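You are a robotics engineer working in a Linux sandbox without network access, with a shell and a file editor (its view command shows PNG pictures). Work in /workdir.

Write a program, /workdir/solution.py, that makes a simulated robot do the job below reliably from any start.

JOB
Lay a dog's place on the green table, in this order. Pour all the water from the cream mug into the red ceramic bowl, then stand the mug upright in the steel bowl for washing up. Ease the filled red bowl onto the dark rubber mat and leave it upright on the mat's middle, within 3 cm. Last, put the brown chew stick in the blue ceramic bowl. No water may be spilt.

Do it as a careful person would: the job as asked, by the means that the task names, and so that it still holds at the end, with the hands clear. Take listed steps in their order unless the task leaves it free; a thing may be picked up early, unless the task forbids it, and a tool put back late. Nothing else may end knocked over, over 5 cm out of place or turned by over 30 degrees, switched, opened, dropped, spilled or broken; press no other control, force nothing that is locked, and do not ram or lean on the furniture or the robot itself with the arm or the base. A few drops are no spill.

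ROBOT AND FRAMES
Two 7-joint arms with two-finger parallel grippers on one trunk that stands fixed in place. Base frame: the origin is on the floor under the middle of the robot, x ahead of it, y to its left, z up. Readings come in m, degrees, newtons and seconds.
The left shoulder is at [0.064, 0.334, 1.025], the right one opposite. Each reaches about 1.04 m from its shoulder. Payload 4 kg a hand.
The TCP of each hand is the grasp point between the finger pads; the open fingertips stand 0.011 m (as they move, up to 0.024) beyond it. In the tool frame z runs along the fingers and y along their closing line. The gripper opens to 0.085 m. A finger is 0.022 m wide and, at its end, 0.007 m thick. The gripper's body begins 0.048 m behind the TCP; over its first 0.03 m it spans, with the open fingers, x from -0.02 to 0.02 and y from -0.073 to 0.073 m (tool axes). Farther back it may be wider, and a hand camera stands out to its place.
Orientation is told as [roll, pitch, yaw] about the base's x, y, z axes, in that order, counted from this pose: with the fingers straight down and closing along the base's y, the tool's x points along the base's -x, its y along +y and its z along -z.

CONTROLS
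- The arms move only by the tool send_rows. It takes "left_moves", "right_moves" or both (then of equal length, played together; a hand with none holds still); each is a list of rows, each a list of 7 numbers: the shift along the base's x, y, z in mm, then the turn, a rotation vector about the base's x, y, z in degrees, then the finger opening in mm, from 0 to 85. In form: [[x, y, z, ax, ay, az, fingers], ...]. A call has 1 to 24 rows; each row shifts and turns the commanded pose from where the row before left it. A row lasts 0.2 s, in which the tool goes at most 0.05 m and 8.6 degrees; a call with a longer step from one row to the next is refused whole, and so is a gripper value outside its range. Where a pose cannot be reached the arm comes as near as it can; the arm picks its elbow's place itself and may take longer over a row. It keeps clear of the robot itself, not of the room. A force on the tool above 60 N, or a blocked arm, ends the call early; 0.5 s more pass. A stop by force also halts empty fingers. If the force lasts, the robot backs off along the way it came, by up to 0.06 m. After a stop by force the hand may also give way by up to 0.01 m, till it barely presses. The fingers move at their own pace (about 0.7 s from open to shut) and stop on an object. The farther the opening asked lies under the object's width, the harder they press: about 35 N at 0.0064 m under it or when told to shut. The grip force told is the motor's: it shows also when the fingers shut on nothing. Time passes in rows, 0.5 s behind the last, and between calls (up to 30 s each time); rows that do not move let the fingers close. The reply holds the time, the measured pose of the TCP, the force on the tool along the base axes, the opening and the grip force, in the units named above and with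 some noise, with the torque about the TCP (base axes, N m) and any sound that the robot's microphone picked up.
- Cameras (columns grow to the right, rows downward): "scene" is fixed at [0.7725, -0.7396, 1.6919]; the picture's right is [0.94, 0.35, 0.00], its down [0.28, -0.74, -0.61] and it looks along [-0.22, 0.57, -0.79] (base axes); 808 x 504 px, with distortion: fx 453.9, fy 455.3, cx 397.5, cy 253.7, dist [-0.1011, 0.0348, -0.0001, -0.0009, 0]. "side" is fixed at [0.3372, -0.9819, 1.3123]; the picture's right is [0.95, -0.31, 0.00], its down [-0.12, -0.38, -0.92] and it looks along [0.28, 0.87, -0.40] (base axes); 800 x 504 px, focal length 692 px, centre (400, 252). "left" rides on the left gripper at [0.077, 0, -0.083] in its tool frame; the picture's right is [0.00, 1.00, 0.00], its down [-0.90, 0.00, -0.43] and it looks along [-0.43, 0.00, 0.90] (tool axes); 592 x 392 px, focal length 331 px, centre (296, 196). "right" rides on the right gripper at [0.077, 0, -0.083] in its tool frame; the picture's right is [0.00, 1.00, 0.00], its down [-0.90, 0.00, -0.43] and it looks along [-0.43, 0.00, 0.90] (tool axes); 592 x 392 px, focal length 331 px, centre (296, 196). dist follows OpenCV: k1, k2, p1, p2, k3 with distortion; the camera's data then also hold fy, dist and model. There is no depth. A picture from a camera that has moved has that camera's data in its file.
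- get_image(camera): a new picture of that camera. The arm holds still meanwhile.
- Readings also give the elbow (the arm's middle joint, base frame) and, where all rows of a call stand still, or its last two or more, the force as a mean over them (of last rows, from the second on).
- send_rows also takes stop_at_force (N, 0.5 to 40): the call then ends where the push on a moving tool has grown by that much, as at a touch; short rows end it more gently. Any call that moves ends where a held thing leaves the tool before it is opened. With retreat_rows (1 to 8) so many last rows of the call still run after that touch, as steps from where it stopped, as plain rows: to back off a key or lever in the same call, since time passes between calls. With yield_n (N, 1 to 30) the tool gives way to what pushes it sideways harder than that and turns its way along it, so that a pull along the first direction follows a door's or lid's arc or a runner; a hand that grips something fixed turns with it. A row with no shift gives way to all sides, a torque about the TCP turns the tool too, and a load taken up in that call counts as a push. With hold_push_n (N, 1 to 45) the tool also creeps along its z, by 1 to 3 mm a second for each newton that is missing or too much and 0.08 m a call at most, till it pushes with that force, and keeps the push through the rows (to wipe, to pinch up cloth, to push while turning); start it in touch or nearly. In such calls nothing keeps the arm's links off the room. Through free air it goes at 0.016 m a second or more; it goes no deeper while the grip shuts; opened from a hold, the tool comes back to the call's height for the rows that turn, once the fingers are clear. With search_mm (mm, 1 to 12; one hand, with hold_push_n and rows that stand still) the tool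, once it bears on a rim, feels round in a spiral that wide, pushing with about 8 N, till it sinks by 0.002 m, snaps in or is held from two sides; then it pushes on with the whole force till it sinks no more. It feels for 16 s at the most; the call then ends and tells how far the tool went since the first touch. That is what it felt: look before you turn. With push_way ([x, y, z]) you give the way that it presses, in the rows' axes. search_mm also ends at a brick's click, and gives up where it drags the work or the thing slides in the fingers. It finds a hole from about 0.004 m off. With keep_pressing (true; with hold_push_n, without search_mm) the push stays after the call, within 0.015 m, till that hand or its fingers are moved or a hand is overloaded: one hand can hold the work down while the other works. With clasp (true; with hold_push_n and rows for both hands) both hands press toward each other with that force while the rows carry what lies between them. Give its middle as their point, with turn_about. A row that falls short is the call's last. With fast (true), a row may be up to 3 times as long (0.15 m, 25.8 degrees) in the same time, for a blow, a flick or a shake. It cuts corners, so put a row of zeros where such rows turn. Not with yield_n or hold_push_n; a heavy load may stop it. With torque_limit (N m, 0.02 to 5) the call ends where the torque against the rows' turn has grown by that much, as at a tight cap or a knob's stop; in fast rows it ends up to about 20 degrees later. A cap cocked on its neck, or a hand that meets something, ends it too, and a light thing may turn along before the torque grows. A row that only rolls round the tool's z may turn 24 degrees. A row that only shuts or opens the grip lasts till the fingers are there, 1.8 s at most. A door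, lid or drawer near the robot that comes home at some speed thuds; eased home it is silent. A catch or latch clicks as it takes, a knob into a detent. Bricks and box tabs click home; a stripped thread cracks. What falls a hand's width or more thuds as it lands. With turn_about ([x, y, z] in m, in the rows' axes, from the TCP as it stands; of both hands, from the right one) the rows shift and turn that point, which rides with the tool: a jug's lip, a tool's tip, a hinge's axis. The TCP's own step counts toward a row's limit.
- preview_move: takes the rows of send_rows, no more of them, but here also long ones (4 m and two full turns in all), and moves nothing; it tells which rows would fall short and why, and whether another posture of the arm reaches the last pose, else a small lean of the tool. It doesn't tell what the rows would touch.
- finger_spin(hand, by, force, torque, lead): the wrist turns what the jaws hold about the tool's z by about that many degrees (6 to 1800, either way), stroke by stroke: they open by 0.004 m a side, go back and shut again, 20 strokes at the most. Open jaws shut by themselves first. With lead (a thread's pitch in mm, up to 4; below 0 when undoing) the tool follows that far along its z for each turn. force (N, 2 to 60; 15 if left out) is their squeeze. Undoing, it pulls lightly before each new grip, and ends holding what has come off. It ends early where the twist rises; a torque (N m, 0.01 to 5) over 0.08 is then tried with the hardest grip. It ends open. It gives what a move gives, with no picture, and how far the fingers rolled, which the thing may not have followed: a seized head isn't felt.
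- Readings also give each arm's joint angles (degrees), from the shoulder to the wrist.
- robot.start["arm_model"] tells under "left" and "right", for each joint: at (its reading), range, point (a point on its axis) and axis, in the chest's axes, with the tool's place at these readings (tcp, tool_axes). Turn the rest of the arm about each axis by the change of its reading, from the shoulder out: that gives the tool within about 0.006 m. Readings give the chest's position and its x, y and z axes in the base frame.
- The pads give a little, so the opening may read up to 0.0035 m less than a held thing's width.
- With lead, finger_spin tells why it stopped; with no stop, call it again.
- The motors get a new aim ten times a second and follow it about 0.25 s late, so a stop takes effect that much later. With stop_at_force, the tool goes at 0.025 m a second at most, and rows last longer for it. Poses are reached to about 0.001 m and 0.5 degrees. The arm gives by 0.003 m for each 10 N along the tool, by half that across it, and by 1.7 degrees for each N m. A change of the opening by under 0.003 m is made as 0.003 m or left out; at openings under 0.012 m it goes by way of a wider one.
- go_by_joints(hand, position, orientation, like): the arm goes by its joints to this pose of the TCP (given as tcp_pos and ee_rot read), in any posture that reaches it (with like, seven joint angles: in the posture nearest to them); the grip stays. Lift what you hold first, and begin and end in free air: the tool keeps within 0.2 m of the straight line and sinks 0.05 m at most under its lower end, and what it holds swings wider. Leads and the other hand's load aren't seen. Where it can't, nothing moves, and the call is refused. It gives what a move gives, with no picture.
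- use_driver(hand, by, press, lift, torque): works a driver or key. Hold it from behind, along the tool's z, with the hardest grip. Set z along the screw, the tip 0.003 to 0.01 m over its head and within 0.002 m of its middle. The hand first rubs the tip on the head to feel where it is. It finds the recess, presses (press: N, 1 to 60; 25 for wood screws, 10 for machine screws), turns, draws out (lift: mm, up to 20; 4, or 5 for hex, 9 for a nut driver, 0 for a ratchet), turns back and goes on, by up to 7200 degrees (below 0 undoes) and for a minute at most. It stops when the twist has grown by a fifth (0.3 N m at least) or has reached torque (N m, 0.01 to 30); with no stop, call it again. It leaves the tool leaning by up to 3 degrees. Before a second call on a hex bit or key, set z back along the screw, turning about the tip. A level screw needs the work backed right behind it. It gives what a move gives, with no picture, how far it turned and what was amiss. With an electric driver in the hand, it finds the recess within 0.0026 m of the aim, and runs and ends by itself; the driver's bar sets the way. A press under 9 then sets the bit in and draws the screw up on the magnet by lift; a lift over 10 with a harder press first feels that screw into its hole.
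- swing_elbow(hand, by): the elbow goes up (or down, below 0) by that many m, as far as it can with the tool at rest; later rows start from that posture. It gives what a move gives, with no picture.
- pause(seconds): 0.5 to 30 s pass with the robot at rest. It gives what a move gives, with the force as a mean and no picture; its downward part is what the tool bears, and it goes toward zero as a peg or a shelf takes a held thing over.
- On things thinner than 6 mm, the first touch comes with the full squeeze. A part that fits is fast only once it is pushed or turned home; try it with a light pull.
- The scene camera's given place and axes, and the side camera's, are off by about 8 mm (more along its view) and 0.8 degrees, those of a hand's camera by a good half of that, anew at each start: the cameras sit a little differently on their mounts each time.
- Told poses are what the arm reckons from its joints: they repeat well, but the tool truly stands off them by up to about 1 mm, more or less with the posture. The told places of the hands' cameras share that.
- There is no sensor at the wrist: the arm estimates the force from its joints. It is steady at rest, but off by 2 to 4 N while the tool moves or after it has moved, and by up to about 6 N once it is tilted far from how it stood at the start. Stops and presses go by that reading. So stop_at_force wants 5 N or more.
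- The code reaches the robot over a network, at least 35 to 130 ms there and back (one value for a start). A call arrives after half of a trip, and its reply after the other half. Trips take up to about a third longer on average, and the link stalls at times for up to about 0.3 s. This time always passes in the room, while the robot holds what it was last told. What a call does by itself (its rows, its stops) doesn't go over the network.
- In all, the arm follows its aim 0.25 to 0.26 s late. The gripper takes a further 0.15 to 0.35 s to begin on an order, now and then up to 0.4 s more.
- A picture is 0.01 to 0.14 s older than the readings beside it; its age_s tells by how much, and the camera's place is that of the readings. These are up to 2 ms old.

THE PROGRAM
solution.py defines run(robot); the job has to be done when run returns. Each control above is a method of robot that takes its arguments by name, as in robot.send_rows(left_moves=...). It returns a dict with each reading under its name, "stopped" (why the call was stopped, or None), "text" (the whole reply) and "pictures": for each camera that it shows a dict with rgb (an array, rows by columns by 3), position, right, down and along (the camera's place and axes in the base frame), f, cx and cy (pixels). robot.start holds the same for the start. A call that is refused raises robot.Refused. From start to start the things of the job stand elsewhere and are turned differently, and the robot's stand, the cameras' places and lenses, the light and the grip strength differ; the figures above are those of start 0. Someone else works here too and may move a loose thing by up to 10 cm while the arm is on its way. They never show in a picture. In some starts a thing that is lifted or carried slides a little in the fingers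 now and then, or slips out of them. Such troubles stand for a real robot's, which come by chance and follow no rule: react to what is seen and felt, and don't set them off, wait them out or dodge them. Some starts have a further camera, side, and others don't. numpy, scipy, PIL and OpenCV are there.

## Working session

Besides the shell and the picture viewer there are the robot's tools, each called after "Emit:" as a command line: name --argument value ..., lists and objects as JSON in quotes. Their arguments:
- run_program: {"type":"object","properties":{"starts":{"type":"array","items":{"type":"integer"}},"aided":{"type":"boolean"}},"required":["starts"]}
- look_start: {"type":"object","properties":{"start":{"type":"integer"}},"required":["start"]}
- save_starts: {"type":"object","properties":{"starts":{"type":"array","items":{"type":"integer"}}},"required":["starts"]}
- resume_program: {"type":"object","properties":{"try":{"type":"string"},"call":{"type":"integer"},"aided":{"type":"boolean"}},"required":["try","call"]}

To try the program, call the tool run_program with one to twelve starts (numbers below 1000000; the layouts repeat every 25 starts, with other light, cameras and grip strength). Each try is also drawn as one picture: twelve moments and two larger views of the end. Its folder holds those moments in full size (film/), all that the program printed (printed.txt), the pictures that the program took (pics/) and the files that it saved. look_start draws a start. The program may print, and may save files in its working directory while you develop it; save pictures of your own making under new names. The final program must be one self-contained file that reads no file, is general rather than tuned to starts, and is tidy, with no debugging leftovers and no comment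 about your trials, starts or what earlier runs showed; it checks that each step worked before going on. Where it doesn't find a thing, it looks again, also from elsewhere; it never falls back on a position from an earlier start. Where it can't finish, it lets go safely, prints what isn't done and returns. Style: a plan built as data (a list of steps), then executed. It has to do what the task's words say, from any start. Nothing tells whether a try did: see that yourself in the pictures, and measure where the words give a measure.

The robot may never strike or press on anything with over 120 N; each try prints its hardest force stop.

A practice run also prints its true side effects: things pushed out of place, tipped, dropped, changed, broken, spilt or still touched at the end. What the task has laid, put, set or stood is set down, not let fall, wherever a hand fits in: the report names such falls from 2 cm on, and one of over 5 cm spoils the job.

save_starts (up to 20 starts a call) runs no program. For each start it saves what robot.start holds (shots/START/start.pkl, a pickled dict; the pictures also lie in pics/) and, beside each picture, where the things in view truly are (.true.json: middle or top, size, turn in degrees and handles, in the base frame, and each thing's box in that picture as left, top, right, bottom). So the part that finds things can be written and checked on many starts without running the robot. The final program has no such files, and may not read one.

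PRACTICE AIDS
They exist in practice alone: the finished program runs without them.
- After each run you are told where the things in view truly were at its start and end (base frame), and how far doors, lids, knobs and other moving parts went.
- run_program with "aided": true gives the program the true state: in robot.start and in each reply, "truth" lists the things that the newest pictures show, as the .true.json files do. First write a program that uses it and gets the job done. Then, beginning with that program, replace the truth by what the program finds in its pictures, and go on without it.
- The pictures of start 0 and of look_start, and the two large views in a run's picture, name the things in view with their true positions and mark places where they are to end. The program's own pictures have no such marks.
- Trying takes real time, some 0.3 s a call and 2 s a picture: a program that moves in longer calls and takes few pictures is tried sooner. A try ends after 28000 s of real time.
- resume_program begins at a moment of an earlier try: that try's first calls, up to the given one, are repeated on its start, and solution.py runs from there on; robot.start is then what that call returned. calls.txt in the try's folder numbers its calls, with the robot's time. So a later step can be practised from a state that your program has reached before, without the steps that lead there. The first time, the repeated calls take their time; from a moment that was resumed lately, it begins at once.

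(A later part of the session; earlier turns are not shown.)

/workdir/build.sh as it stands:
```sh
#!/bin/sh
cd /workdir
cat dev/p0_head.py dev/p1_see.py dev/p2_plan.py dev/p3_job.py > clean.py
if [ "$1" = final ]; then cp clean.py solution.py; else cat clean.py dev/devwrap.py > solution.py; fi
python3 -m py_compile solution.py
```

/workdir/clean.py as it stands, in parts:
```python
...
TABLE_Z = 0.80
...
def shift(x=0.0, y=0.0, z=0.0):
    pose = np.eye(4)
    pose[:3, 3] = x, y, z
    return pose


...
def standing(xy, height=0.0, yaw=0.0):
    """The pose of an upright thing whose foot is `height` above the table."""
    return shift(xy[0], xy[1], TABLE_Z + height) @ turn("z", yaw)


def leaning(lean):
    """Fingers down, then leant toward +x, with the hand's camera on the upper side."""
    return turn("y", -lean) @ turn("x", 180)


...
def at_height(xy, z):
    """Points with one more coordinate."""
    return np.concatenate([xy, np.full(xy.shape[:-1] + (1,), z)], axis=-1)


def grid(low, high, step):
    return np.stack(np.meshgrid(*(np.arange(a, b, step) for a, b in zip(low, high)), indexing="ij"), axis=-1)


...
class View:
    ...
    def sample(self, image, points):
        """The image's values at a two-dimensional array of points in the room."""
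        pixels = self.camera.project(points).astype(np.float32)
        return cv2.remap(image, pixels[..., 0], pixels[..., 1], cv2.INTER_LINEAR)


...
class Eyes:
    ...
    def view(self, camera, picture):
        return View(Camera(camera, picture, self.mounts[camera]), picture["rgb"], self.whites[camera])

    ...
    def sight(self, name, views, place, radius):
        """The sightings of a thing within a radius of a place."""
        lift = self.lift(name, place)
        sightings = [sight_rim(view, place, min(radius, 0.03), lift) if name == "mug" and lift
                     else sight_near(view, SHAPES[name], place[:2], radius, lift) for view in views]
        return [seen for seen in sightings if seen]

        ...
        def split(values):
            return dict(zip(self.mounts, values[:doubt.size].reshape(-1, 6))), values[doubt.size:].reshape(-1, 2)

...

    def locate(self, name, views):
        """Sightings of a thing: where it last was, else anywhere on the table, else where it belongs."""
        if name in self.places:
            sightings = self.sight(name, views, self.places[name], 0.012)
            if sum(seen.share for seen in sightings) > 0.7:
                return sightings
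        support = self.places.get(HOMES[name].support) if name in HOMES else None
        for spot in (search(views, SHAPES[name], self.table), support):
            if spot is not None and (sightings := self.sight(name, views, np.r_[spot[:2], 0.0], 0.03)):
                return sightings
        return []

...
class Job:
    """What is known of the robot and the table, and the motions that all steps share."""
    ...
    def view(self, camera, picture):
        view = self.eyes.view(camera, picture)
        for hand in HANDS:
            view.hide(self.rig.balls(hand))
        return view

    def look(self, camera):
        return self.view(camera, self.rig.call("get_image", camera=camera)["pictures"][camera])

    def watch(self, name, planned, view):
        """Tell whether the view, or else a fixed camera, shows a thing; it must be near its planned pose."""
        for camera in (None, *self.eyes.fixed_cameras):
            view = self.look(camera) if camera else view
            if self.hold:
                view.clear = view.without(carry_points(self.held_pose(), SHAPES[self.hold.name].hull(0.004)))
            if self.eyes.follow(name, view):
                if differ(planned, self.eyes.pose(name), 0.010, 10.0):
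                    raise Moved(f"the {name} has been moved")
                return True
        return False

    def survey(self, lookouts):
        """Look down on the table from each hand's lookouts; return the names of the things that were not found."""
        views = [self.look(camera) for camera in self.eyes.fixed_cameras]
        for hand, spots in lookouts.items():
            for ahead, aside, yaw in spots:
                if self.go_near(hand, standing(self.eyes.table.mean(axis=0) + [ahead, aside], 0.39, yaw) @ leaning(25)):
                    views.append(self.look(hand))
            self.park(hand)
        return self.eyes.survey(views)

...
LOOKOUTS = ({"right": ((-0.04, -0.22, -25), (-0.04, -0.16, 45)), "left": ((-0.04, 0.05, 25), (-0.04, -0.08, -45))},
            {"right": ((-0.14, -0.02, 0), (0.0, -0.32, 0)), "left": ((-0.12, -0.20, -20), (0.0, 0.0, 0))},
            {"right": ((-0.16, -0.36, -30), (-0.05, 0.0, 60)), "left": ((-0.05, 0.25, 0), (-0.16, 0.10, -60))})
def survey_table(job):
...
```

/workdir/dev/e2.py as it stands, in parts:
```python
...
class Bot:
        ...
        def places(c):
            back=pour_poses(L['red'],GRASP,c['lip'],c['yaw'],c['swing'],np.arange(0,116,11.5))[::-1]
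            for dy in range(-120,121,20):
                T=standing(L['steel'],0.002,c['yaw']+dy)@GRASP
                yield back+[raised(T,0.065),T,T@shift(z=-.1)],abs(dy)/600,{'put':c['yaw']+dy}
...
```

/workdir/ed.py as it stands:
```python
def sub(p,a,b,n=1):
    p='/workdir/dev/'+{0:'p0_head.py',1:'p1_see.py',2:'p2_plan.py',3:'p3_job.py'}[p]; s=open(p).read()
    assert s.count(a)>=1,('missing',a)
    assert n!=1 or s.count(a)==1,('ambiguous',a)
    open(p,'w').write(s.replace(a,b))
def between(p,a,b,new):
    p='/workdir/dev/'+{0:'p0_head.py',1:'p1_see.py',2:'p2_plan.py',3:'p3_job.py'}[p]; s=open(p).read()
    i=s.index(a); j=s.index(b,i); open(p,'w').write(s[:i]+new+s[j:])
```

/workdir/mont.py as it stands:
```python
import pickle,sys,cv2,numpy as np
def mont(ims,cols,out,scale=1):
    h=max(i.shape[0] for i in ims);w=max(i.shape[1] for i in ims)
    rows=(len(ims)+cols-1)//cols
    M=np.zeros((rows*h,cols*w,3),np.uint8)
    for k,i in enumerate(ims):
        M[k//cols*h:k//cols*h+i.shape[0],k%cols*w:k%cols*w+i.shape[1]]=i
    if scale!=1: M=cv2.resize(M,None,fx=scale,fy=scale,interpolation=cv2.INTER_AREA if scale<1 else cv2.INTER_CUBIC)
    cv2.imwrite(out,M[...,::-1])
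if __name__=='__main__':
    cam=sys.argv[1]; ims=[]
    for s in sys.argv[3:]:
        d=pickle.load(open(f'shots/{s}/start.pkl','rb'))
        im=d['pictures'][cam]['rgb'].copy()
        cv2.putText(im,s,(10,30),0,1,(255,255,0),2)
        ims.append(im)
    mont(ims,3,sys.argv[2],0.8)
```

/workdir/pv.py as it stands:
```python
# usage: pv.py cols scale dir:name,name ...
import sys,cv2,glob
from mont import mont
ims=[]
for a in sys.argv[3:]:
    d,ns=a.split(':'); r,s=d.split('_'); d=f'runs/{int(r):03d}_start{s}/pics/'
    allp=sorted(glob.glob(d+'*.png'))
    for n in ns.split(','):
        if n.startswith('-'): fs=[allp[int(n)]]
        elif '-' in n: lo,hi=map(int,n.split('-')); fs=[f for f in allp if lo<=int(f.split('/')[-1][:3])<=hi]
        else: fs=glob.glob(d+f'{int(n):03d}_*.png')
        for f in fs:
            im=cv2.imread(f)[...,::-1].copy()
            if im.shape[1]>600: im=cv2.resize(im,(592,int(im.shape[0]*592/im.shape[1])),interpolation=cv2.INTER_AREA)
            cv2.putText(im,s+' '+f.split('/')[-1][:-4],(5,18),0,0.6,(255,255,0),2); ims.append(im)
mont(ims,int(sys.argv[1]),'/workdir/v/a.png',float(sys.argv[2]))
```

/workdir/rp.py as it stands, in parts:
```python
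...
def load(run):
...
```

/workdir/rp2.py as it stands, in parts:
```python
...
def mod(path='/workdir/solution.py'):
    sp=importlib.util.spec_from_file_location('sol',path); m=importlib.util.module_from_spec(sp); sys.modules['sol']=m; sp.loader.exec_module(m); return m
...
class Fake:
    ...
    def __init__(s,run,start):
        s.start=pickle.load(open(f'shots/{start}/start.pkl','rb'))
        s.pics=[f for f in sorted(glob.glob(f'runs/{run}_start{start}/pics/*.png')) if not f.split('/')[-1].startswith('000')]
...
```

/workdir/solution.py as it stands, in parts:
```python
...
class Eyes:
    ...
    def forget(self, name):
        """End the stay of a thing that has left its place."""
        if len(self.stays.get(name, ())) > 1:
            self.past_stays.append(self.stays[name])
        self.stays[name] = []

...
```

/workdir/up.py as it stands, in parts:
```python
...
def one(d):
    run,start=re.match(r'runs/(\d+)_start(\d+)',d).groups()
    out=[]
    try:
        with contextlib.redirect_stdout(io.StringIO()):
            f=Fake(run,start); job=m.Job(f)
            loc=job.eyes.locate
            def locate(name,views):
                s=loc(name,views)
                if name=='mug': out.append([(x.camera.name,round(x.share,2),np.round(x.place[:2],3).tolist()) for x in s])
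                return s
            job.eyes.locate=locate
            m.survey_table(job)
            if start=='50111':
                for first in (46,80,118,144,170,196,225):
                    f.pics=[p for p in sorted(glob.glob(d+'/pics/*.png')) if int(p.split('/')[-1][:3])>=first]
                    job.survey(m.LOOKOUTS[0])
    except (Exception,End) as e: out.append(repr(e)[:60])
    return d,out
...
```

View /workdir/v/b.png

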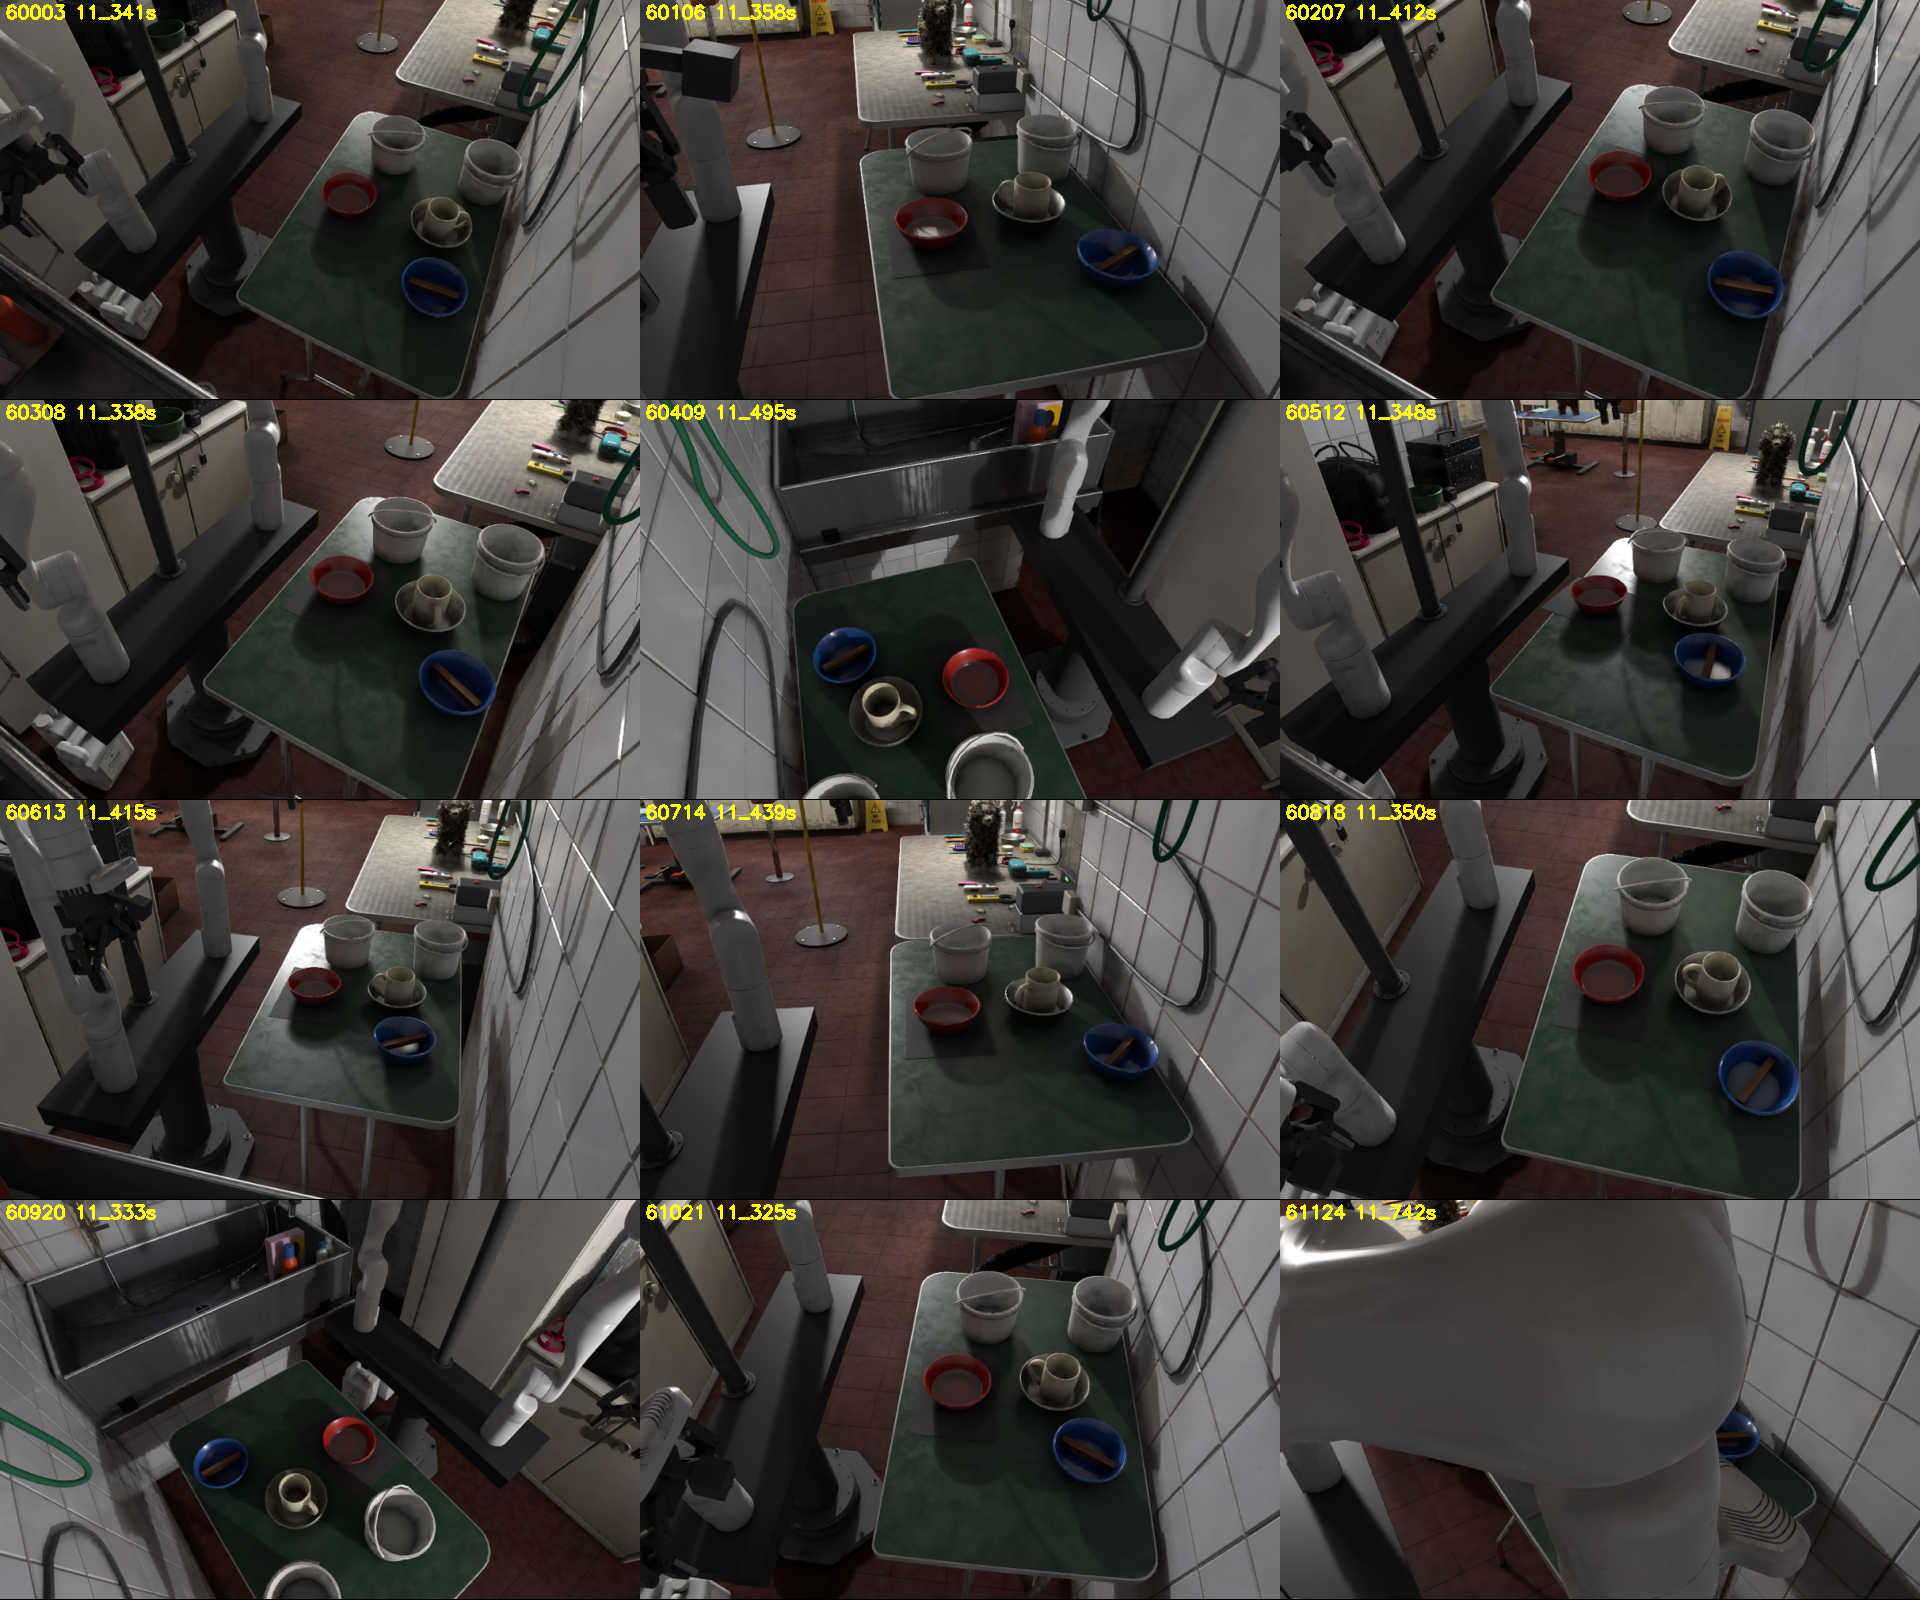

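```bash
cd /workdir && python3 pv.py 3 1.0 43_61124:152,153,162,165,193,260,299,337,394
```

```text
(no output)
```

View /workdir/v/a.png

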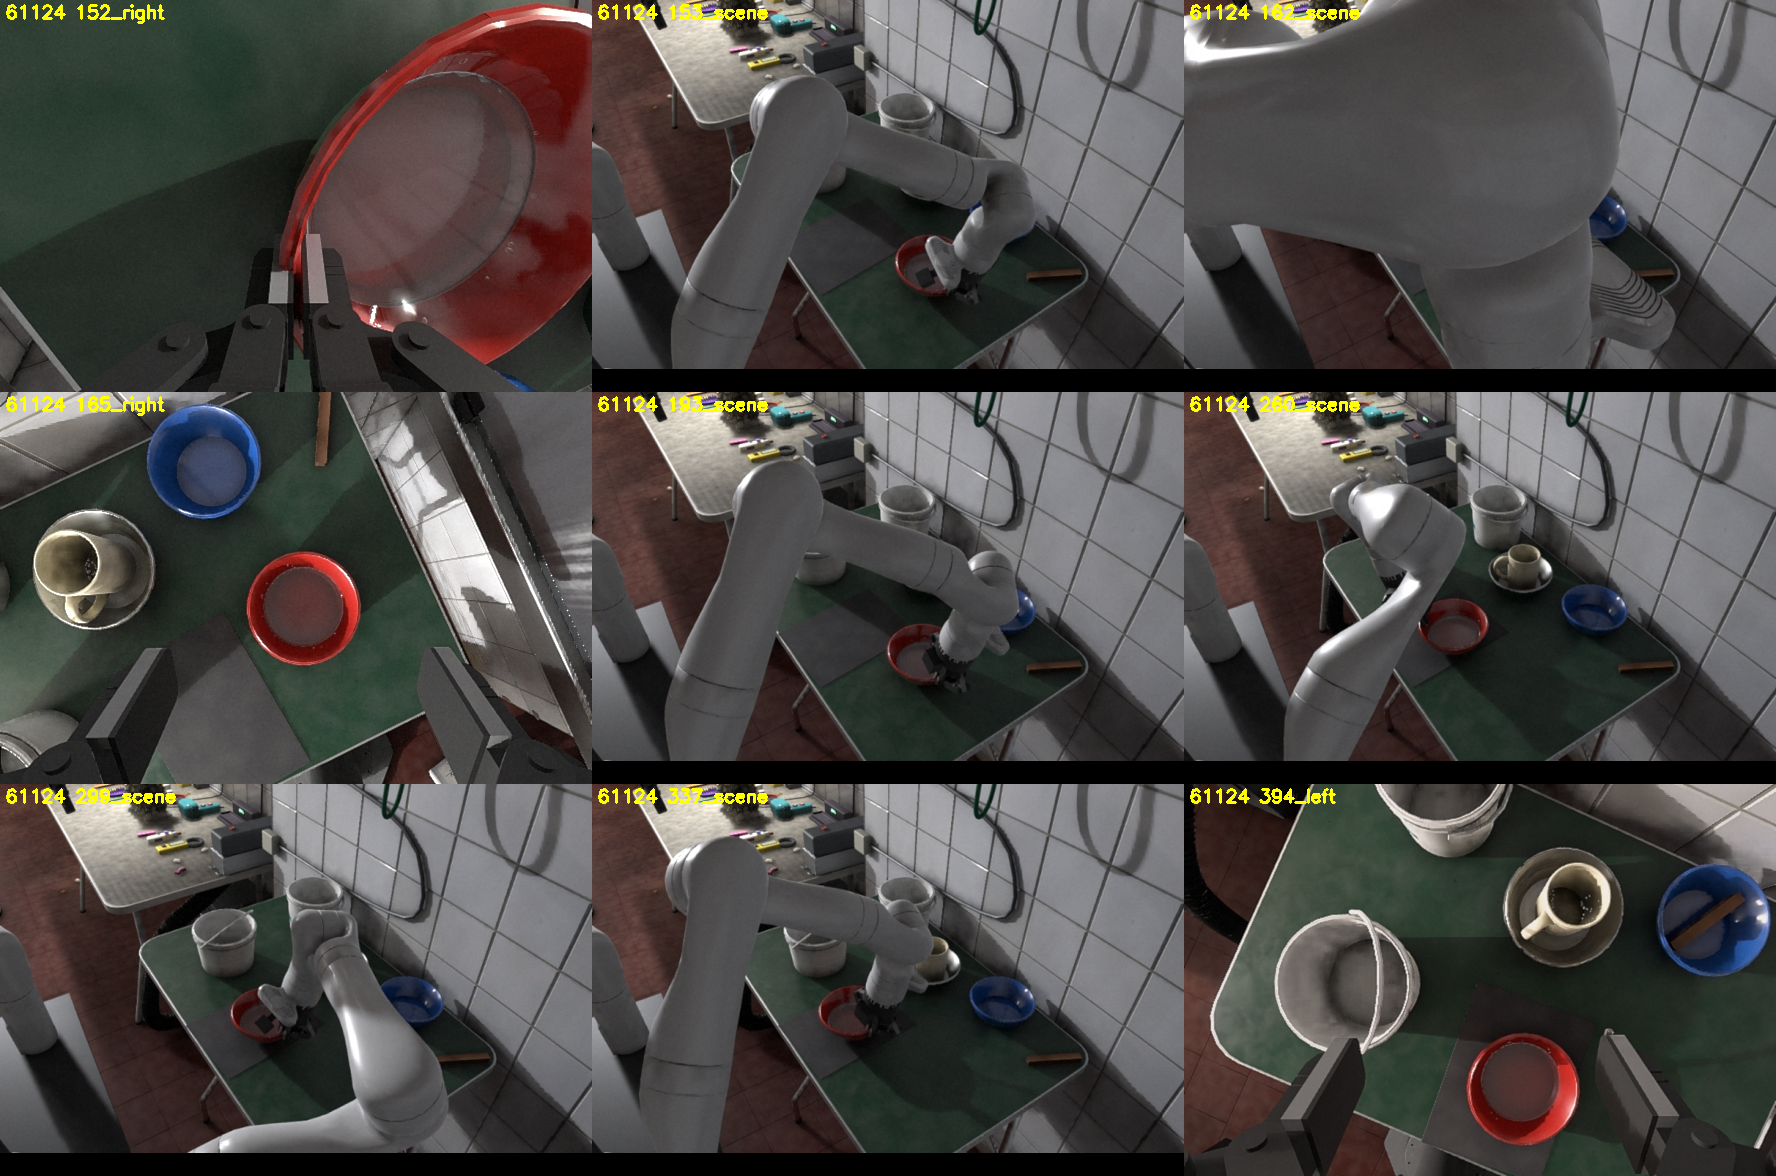

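```bash
cd /workdir && grep -c "mat has been moved" runs/*/printed.txt | grep -v ":0"; cat > bl.py <<'E'
import sys,glob,io,contextlib,os,json,cv2,numpy as np
from rp2 import mod,Fake
def quiet(fn,*a):
    with contextlib.redirect_stdout(io.StringIO()): return fn(*a)
m=mod('/workdir/clean.py')
f=Fake('043','61124'); job=m.Job(f); quiet(m.survey_table,job); e=job.eyes
print('scene at',f.start['pictures']['scene']['position'])
for n,s in e.stays.items(): print(n,[x.camera.name for x in s],np.round(e.places[n],3))
print({c:np.round(v,4).tolist() for c,v in e.mounts.items()})
for n in (153,193):
    p=json.load(open(f'runs/043_start61124/pics/{n}_scene.json')); p['rgb']=cv2.imread(f'runs/043_start61124/pics/{n}_scene.png')[...,::-1].copy()
    v=e.view('scene',p); print(n,[(np.round(s.place,3),round(s.share,2),round(s.spread,4)) for s in e.sight('mat',[v],e.places['mat'],0.03)])
def share(job,cam):
    v=job.view(cam,job.rig.robot.start['pictures'][cam])
    return v.sample(v.clear,m.at_height(m.grid(*job.eyes.table,0.02),m.TABLE_Z)).mean()
res=[]
for s in sorted(os.listdir('shots'),key=int):
    f=Fake('999',s); job=m.Job(f); quiet(job.clear_hands) if True else 0
    cams=job.eyes.fixed_cameras; row=[[share(job,c) for c in cams]]
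    for hand,spots in m.LOOKOUTS[0].items():
        for a,b,y in spots:
            quiet(job.go_near,hand,m.standing(job.eyes.table.mean(axis=0)+[a,b],0.39,y)@m.leaning(25)); row.append([share(job,c) for c in cams])
        try: quiet(job.park,hand)
        except BaseException: quiet(job.go_near,hand,m.shift(0.30,1.55*job.rig.arms[hand].shoulder[1],1.22)@m.leaning(10))
    row=np.array(row).T
    if row[:,0].min()<0.85: print(s,cams,np.round(row,2).tolist(),np.round(f.start['pictures']['scene']['position'],2))
    res.append(row[0,0])
print(len(res),np.round(np.sort(res)[:12],2))
E
sed -i 's/quiet(job.clear_hands) if True else 0/[quiet(job.go_near,h,m.shift(0.30,1.55*job.rig.arms[h].shoulder[1],1.22)@m.leaning(10)) for h in m.HANDS]/' bl.py; python3 bl.py
```

```text
runs/018_start32/printed.txt:1
runs/020_start33/printed.txt:1
runs/020_start35/printed.txt:1
runs/023_start20/printed.txt:1
runs/034_start40802/printed.txt:1
runs/035_start40802/printed.txt:1
runs/043_start61124/printed.txt:5
scene at [ 0.1853 -0.5998  1.5696]
steel bowl ['right', 'right', 'left', 'left'] [0.773 0.088 0.   ]
blue bowl ['side', 'right', 'right', 'left', 'left'] [ 0.844 -0.107  0.   ]
mat ['right', 'right', 'left', 'left'] [0.511 0.046 5.304]
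red bowl ['side', 'right', 'right', 'left', 'left'] [ 0.621 -0.165  0.   ]
mug ['side', 'right', 'right', 'left', 'left'] [ 4.48e-01 -1.31e-01  1.65e+02]
stick ['side', 'right', 'right'] [  0.839  -0.287 151.183]
{'scene': [0.0, 0.0, 0.0, 0.0, 0.0, 0.0], 'right': [-0.0013, 0.0014, 0.0022, -0.0028, 0.0017, -0.0036], 'left': [-0.0015, 0.0026, -0.003, 0.0017, -0.0004, 0.0038], 'side': [0.0039, -0.0021, 0.0022, -0.0113, 0.0045, -0.0014]}
153 [(array([0.495, 0.053, 5.022]), np.float64(0.7), np.float64(0.0011))]
193 [(array([0.494, 0.053, 4.956]), np.float64(0.64), np.float64(0.0012))]
4 ['scene', 'side'] [[0.8199999928474426, 0.8199999928474426, 0.8199999928474426, 0.8199999928474426, 0.8199999928474426], [0.9599999785423279, 0.9599999785423279, 0.9599999785423279, 0.9599999785423279, 0.9599999785423279]] [0.82 0.64 1.5 ]
9 ['scene', 'side'] [[0.800000011920929, 0.9800000190734863, 0.9800000190734863, 0.800000011920929, 0.800000011920929], [1.0, 1.0, 1.0, 1.0, 1.0]] [ 0.35 -0.65  1.44]
12 ['scene', 'side'] [[0.800000011920929, 0.800000011920929, 0.800000011920929, 0.7900000214576721, 0.800000011920929], [1.0, 1.0, 1.0, 1.0, 1.0]] [0.71 0.63 1.55]
13 ['scene', 'side'] [[1.0, 1.0, 1.0, 1.0, 1.0], [0.699999988079071, 0.699999988079071, 0.699999988079071, 0.699999988079071, 0.699999988079071]] [ 0.59 -0.8   1.43]
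16 ['scene', 'side'] [[1.0, 0.9700000286102295, 0.9900000095367432, 1.0, 1.0], [0.6899999976158142, 0.6899999976158142, 0.6899999976158142, 0.6899999976158142, 0.6899999976158142]] [ 0.53 -0.58  1.57]
17 ['scene', 'side'] [[0.8100000023841858, 0.8100000023841858, 0.8100000023841858, 0.7400000095367432, 0.8100000023841858], [0.9900000095367432, 0.9900000095367432, 0.9900000095367432, 0.9900000095367432, 0.9900000095367432]] [0.69 0.55 1.68]
18 ['scene', 'side'] [[0.8299999833106995, 0.8299999833106995, 0.8299999833106995, 0.8299999833106995, 0.8299999833106995], [0.9900000095367432, 0.9900000095367432, 0.9900000095367432, 0.9900000095367432, 0.9900000095367432]] [0.72 0.63 1.43]
19 ['scene', 'side'] [[0.7599999904632568, 0.7599999904632568, 0.7599999904632568, 0.7599999904632568, 0.7599999904632568], [1.0, 1.0, 1.0, 1.0, 1.0]] [0.92 0.72 1.44]
21 ['scene', 'side'] [[0.8199999928474426, 0.8199999928474426, 0.8199999928474426, 0.8199999928474426, 0.8199999928474426], [0.9900000095367432, 0.9900000095367432, 0.9900000095367432, 0.9900000095367432, 0.9900000095367432]] [0.77 0.85 1.67]
24 ['scene', 'side'] [[0.75, 0.75, 0.75, 0.7300000190734863, 0.75], [1.0, 1.0, 1.0, 1.0, 1.0]] [0.62 0.57 1.55]
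3002 ['scene', 'side'] [[0.8199999928474426, 0.8199999928474426, 0.8199999928474426, 0.7799999713897705, 0.800000011920929], [1.0, 1.0, 1.0, 1.0, 1.0]] [0.72 0.47 1.67]
5005 ['scene', 'side'] [[0.8700000047683716, 0.8700000047683716, 0.8700000047683716, 0.8500000238418579, 0.8700000047683716], [0.8199999928474426, 0.8199999928474426, 0.8199999928474426, 0.8199999928474426, 0.8199999928474426]] [0.75 0.72 1.61]
8010 ['scene', 'side'] [[1.0, 1.0, 1.0, 1.0, 1.0], [0.6800000071525574, 0.6800000071525574, 0.6800000071525574, 0.6800000071525574, 0.6800000071525574]] [ 0.75 -0.67  1.43]
13019 ['scene', 'side'] [[1.0, 0.9700000286102295, 0.9599999785423279, 1.0, 0.9900000095367432], [0.800000011920929, 0.800000011920929, 0.800000011920929, 0.800000011920929, 0.800000011920929]] [ 0.8  -0.5   1.65]
20011 ['scene', 'side'] [[0.7400000095367432, 0.7400000095367432, 0.7400000095367432, 0.7400000095367432, 0.7400000095367432], [0.9200000166893005, 0.9800000190734863, 0.9800000190734863, 0.9200000166893005, 0.9200000166893005]] [0.61 0.75 1.39]
20203 ['scene', 'side'] [[1.0, 1.0, 1.0, 1.0, 1.0], [0.6800000071525574, 0.6800000071525574, 0.6800000071525574, 0.6800000071525574, 0.6800000071525574]] [ 0.39 -0.83  1.41]
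20306 ['scene', 'side'] [[0.7699999809265137, 0.7699999809265137, 0.7699999809265137, 0.6899999976158142, 0.7699999809265137], [0.9800000190734863, 0.9800000190734863, 0.9800000190734863, 0.9800000190734863, 0.9800000190734863]] [0.71 0.45 1.66]
20512 ['scene', 'side'] [[0.9800000190734863, 1.0, 1.0, 0.9800000190734863, 0.9800000190734863], [0.6499999761581421, 0.6499999761581421, 0.6499999761581421, 0.6499999761581421, 0.6499999761581421]] [ 0.4  -0.99  1.6 ]
20717 ['scene', 'side'] [[1.0, 0.9200000166893005, 0.9300000071525574, 1.0, 1.0], [0.699999988079071, 0.699999988079071, 0.699999988079071, 0.699999988079071, 0.699999988079071]] [ 0.42 -0.53  1.64]
21022 ['scene', 'side'] [[0.7300000190734863, 0.7300000190734863, 0.7300000190734863, 0.6700000166893005, 0.7300000190734863], [0.9800000190734863, 0.9800000190734863, 0.9800000190734863, 0.9800000190734863, 0.9800000190734863]] [0.59 0.42 1.61]
21124 ['scene', 'side'] [[0.7099999785423279, 0.8899999856948853, 0.7400000095367432, 0.7099999785423279, 0.699999988079071], [1.0, 1.0, 1.0, 1.0, 1.0]] [ 0.24 -0.54  1.64]
30004 ['scene', 'side'] [[1.0, 0.9700000286102295, 1.0, 1.0, 1.0], [0.6299999952316284, 0.6299999952316284, 0.6299999952316284, 0.6299999952316284, 0.6299999952316284]] [ 0.64 -0.59  1.55]
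30007 ['scene', 'side'] [[0.7699999809265137, 0.7699999809265137, 0.7699999809265137, 0.7300000190734863, 0.7699999809265137], [0.9800000190734863, 0.9800000190734863, 0.9800000190734863, 0.9800000190734863, 0.9800000190734863]] [0.74 0.48 1.64]
40313 ['scene', 'side'] [[1.0, 0.8600000143051147, 0.8999999761581421, 1.0, 0.9900000095367432], [0.6600000262260437, 0.6600000262260437, 0.6600000262260437, 0.6600000262260437, 0.6600000262260437]] [ 0.62 -0.57  1.68]
40621 ['scene', 'side'] [[1.0, 1.0, 1.0, 1.0, 1.0], [0.800000011920929, 0.800000011920929, 0.800000011920929, 0.800000011920929, 0.800000011920929]] [ 0.56 -0.82  1.47]
40906 ['scene', 'side'] [[0.7900000214576721, 0.7900000214576721, 0.7900000214576721, 0.7799999713897705, 0.7900000214576721], [1.0, 1.0, 1.0, 1.0, 1.0]] [0.73 0.58 1.53]
41122 ['scene', 'side'] [[0.9200000166893005, 0.949999988079071, 0.9200000166893005, 0.9200000166893005, 0.9200000166893005], [0.6000000238418579, 0.6000000238418579, 0.6000000238418579, 0.6000000238418579, 0.6000000238418579]] [ 0.03 -0.69  1.44]
50319 ['scene', 'side'] [[0.8299999833106995, 0.8299999833106995, 0.8299999833106995, 0.800000011920929, 0.8299999833106995], [0.9900000095367432, 0.9900000095367432, 0.9900000095367432, 0.9900000095367432, 0.9900000095367432]] [0.8  0.59 1.64]
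61124 ['scene', 'side'] [[0.019999999552965164, 0.9700000286102295, 0.9399999976158142, 0.019999999552965164, 0.019999999552965164], [1.0, 1.0, 1.0, 1.0, 1.0]] [ 0.19 -0.6   1.57]
70 [0.02 0.71 0.73 0.74 0.75 0.76 0.77 0.77 0.79 0.8  0.8  0.81]
```

```bash
cd /workdir && python3 - <<'E'
from ed import *
sub(3,'''        """Look down on the table from each hand's lookouts; return the names of the things that were not found."""
        views = [self.look(camera) for camera in self.eyes.fixed_cameras]
''','''        """Look down on the table from each hand's lookouts; return the names of the things that were not found.

        A fixed camera that a waiting arm blocks looks again while the hands are at their lookouts.
        """
        views = [self.look(camera) for camera in self.eyes.fixed_cameras]
        top = at_height(grid(*self.eyes.table, 0.02), TABLE_Z)
        blocked = [view.camera.name for view in views if view.sample(view.clear, top).mean() < 0.5]
''')
sub(3,'''                    views.append(self.look(hand))
''','''                    views += [self.look(camera) for camera in (hand, *blocked)]
''')
sub(3,'''        for camera in (None, *self.eyes.fixed_cameras):
''','''        for camera in (None, *filter(self.eyes.calibrated, self.eyes.fixed_cameras)):
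''')
sub(1,'''    def locate(self, name, views):
''','''    def calibrated(self, camera):
        """Whether a camera has seen enough of the same things as the others for its mount to be known."""
        stays = [stay for stay in (*self.stays.values(), *self.past_stays[:8]) if len(stay) > 1]
        return sum(any(seen.camera.name == camera for seen in stay) for stay in stays) >= 3

    def locate(self, name, views):
''')
E
./build.sh final; cp old/final_v5.py solution.py; diff old/final_v5.py clean.py; awk 'length>120' clean.py
cat > cal.py <<'E'
import glob,os,re,io,contextlib,numpy as np
from multiprocessing import Pool
from rp2 import mod,Fake,End
m=mod('/workdir/clean.py')
def one(d):
    run,start=re.match(r'runs/(\d+)_start(\d+)',d).groups()
    try:
        with contextlib.redirect_stdout(io.StringIO()):
            f=Fake(run,start); job=m.Job(f); m.survey_table(job)
        e=job.eyes
        return d,{c:sum(any(x.camera.name==c for x in s) for s in e.stays.values()) for c in e.fixed_cameras},[e.calibrated(c) for c in e.fixed_cameras]
    except (Exception,End) as e: return d,repr(e)[:50],[]
ds=[d for d in sorted(glob.glob('runs/0[234]*')) if d[5:8] in('026','029','034','038','043') and os.path.exists('shots/'+d.split('start')[1]+'/start.pkl')]
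with Pool(2) as p:
    print('; '.join('%s %s'%(d[14:],list(c.values()) if isinstance(c,dict) else c) for d,c,ok in p.imap(one,ds)))
E
python3 cal.py | fold -w 200
```

```text
651a652,656
>     def calibrated(self, camera):
>         """Whether a camera has seen enough of the same things as the others for its mount to be known."""
>         stays = [stay for stay in (*self.stays.values(), *self.past_stays[:8]) if len(stay) > 1]
>         return sum(any(seen.camera.name == camera for seen in stay) for stay in stays) >= 3
> 
1086c1091
<         for camera in (None, *self.eyes.fixed_cameras):
---
>         for camera in (None, *filter(self.eyes.calibrated, self.eyes.fixed_cameras)):
1097c1102,1105
<         """Look down on the table from each hand's lookouts; return the names of the things that were not found."""
---
>         """Look down on the table from each hand's lookouts; return the names of the things that were not found.
> 
>         A fixed camera that a waiting arm blocks looks again while the hands are at their lookouts.
>         """
1098a1107,1108
>         top = at_height(grid(*self.eyes.table, 0.02), TABLE_Z)
>         blocked = [view.camera.name for view in views if view.sample(view.clear, top).mean() < 0.5]
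1102c1112
<                     views.append(self.look(hand))
---
>                     views += [self.look(camera) for camera in (hand, *blocked)]
10013 [6, 4]; 11014 [4, 5]; 12016 [6, 5]; 13019 [6, 5]; 2000 [5, 6]; 3002 [6, 4]; 4004 [5, 5]; 5005 [6, 6]; 6007 [4, 3]; 7008 [6, 4]; 8010 [5, 6]; 9011 [6, 5]; 20011 [6, 5]; 20101 [6, 5]; 20203 [6, 5]
; 20306 [5, 5]; 20409 [6, 5]; 20512 [6, 6]; 20615 [5, 5]; 20717 [6, 6]; 20818 [6, 5]; 20920 [6, 1]; 21022 [6, 5]; 21124 [5, 4]; 40020 [6, 4]; 40108 [5, 5]; 40210 [6, 5]; 40313 [6, 5]; 40414 [6, 5]; 40
519 [6, 5]; 40621 [5, 6]; 40700 [5, 5]; 40802 [5, 4]; 40906 [6, 4]; 41011 [6, 5]; 41122 [6, 5]; 50111 [6, 4]; 50319 [6, 4]; 50801 [6, 4]; 51017 [6, 5]; 60207 [6, 4]; 60409 [6, 3]; 61124 AssertionError
(('scene', 'runs/043_start61124/pics
```

```bash
cd /workdir && python3 - <<'E'
from ed import *
sub(1,'''        if len(self.stays.get(name, ())) > 1:
''','''        if len(self.stays.get(name, ())) > 1 and len(self.past_stays) < 8:
''')
sub(1,'self.past_stays[:8]','self.past_stays',2)
E
./build.sh final && cp solution.py old/final_v6.py && grep -n past_stays solution.py
```

```text
577:        self.places, self.stays, self.past_stays, self.fallen = {}, {}, [], set()
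603:        if len(self.stays.get(name, ())) > 1 and len(self.past_stays) < 8:
604:            self.past_stays.append(self.stays[name])
622:        stays = [self.stays[name] for name in names] + self.past_stays
654:        stays = [stay for stay in (*self.stays.values(), *self.past_stays) if len(stay) > 1]
```

Emit:
run_program --starts '[61124]'

```text
start 61124: the program ran to its end; ended at 354 s after 188 calls; force stops 0; side effects: none; picture: runs/045_start61124/film.png
truly, at the start (base frame, m): mug middle [0.432, -0.127, 0.847], turned 167.0 degrees; dog bowl middle [0.62, -0.167, 0.822], turned 180.0 degrees; dog bowl middle [0.773, 0.086, 0.824], turned -92.0 degrees; counter mat middle [0.512, 0.045, 0.801], turned -175.0 degrees; chew stick middle [0.837, -0.288, 0.807], turned 151.0 degrees; dog bowl middle [0.844, -0.11, 0.822], turned -14.0 degrees; coat mask pail handle middle [0.579, 0.258, 0.937], turned to 42.3 degrees (shut -100.0, open 100.0); coat mask pail middle [0.565, 0.293, 0.856], turned -158.0 degrees
truly, at the end (base frame, m): mug middle [0.76, 0.088, 0.851], turned 167.0 degrees; dog bowl middle [0.513, 0.045, 0.824], turned -175.0 degrees; dog bowl middle [0.773, 0.086, 0.824], turned -92.0 degrees; counter mat middle [0.512, 0.045, 0.801], turned -175.0 degrees; chew stick middle [0.843, -0.109, 0.824], turned 151.0 degrees; dog bowl middle [0.844, -0.11, 0.822], turned -14.0 degrees; bath front flap middle [0.328, -0.591, 0.801], turned to -0.0 degrees (shut 0.0, open 88.0)
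truly, parts that move: coat mask pail handle turns from -100 (shut) to 100 (open) degrees: 42.3 at the start, 42.3 to 42.3 on the way, 42.3 at the end; bath front flap turns from 0 (shut) to 88 (open) degrees: -0 at the start, -0 to -0 on the way, -0 at the end; coat balm pail handle turns from -100 (shut) to 100 (open) degrees: 100 at the start, 100 to 100 on the way, 100 at the end
look over the table with the hands clear
pour the water into the red bowl
stand the mug in the steel bowl
look over the table with the hands clear
ease the red bowl onto the mat
look over the table with the hands clear
put the stick in the blue bowl
look over the table with the hands clear
the dog's place is laid
```

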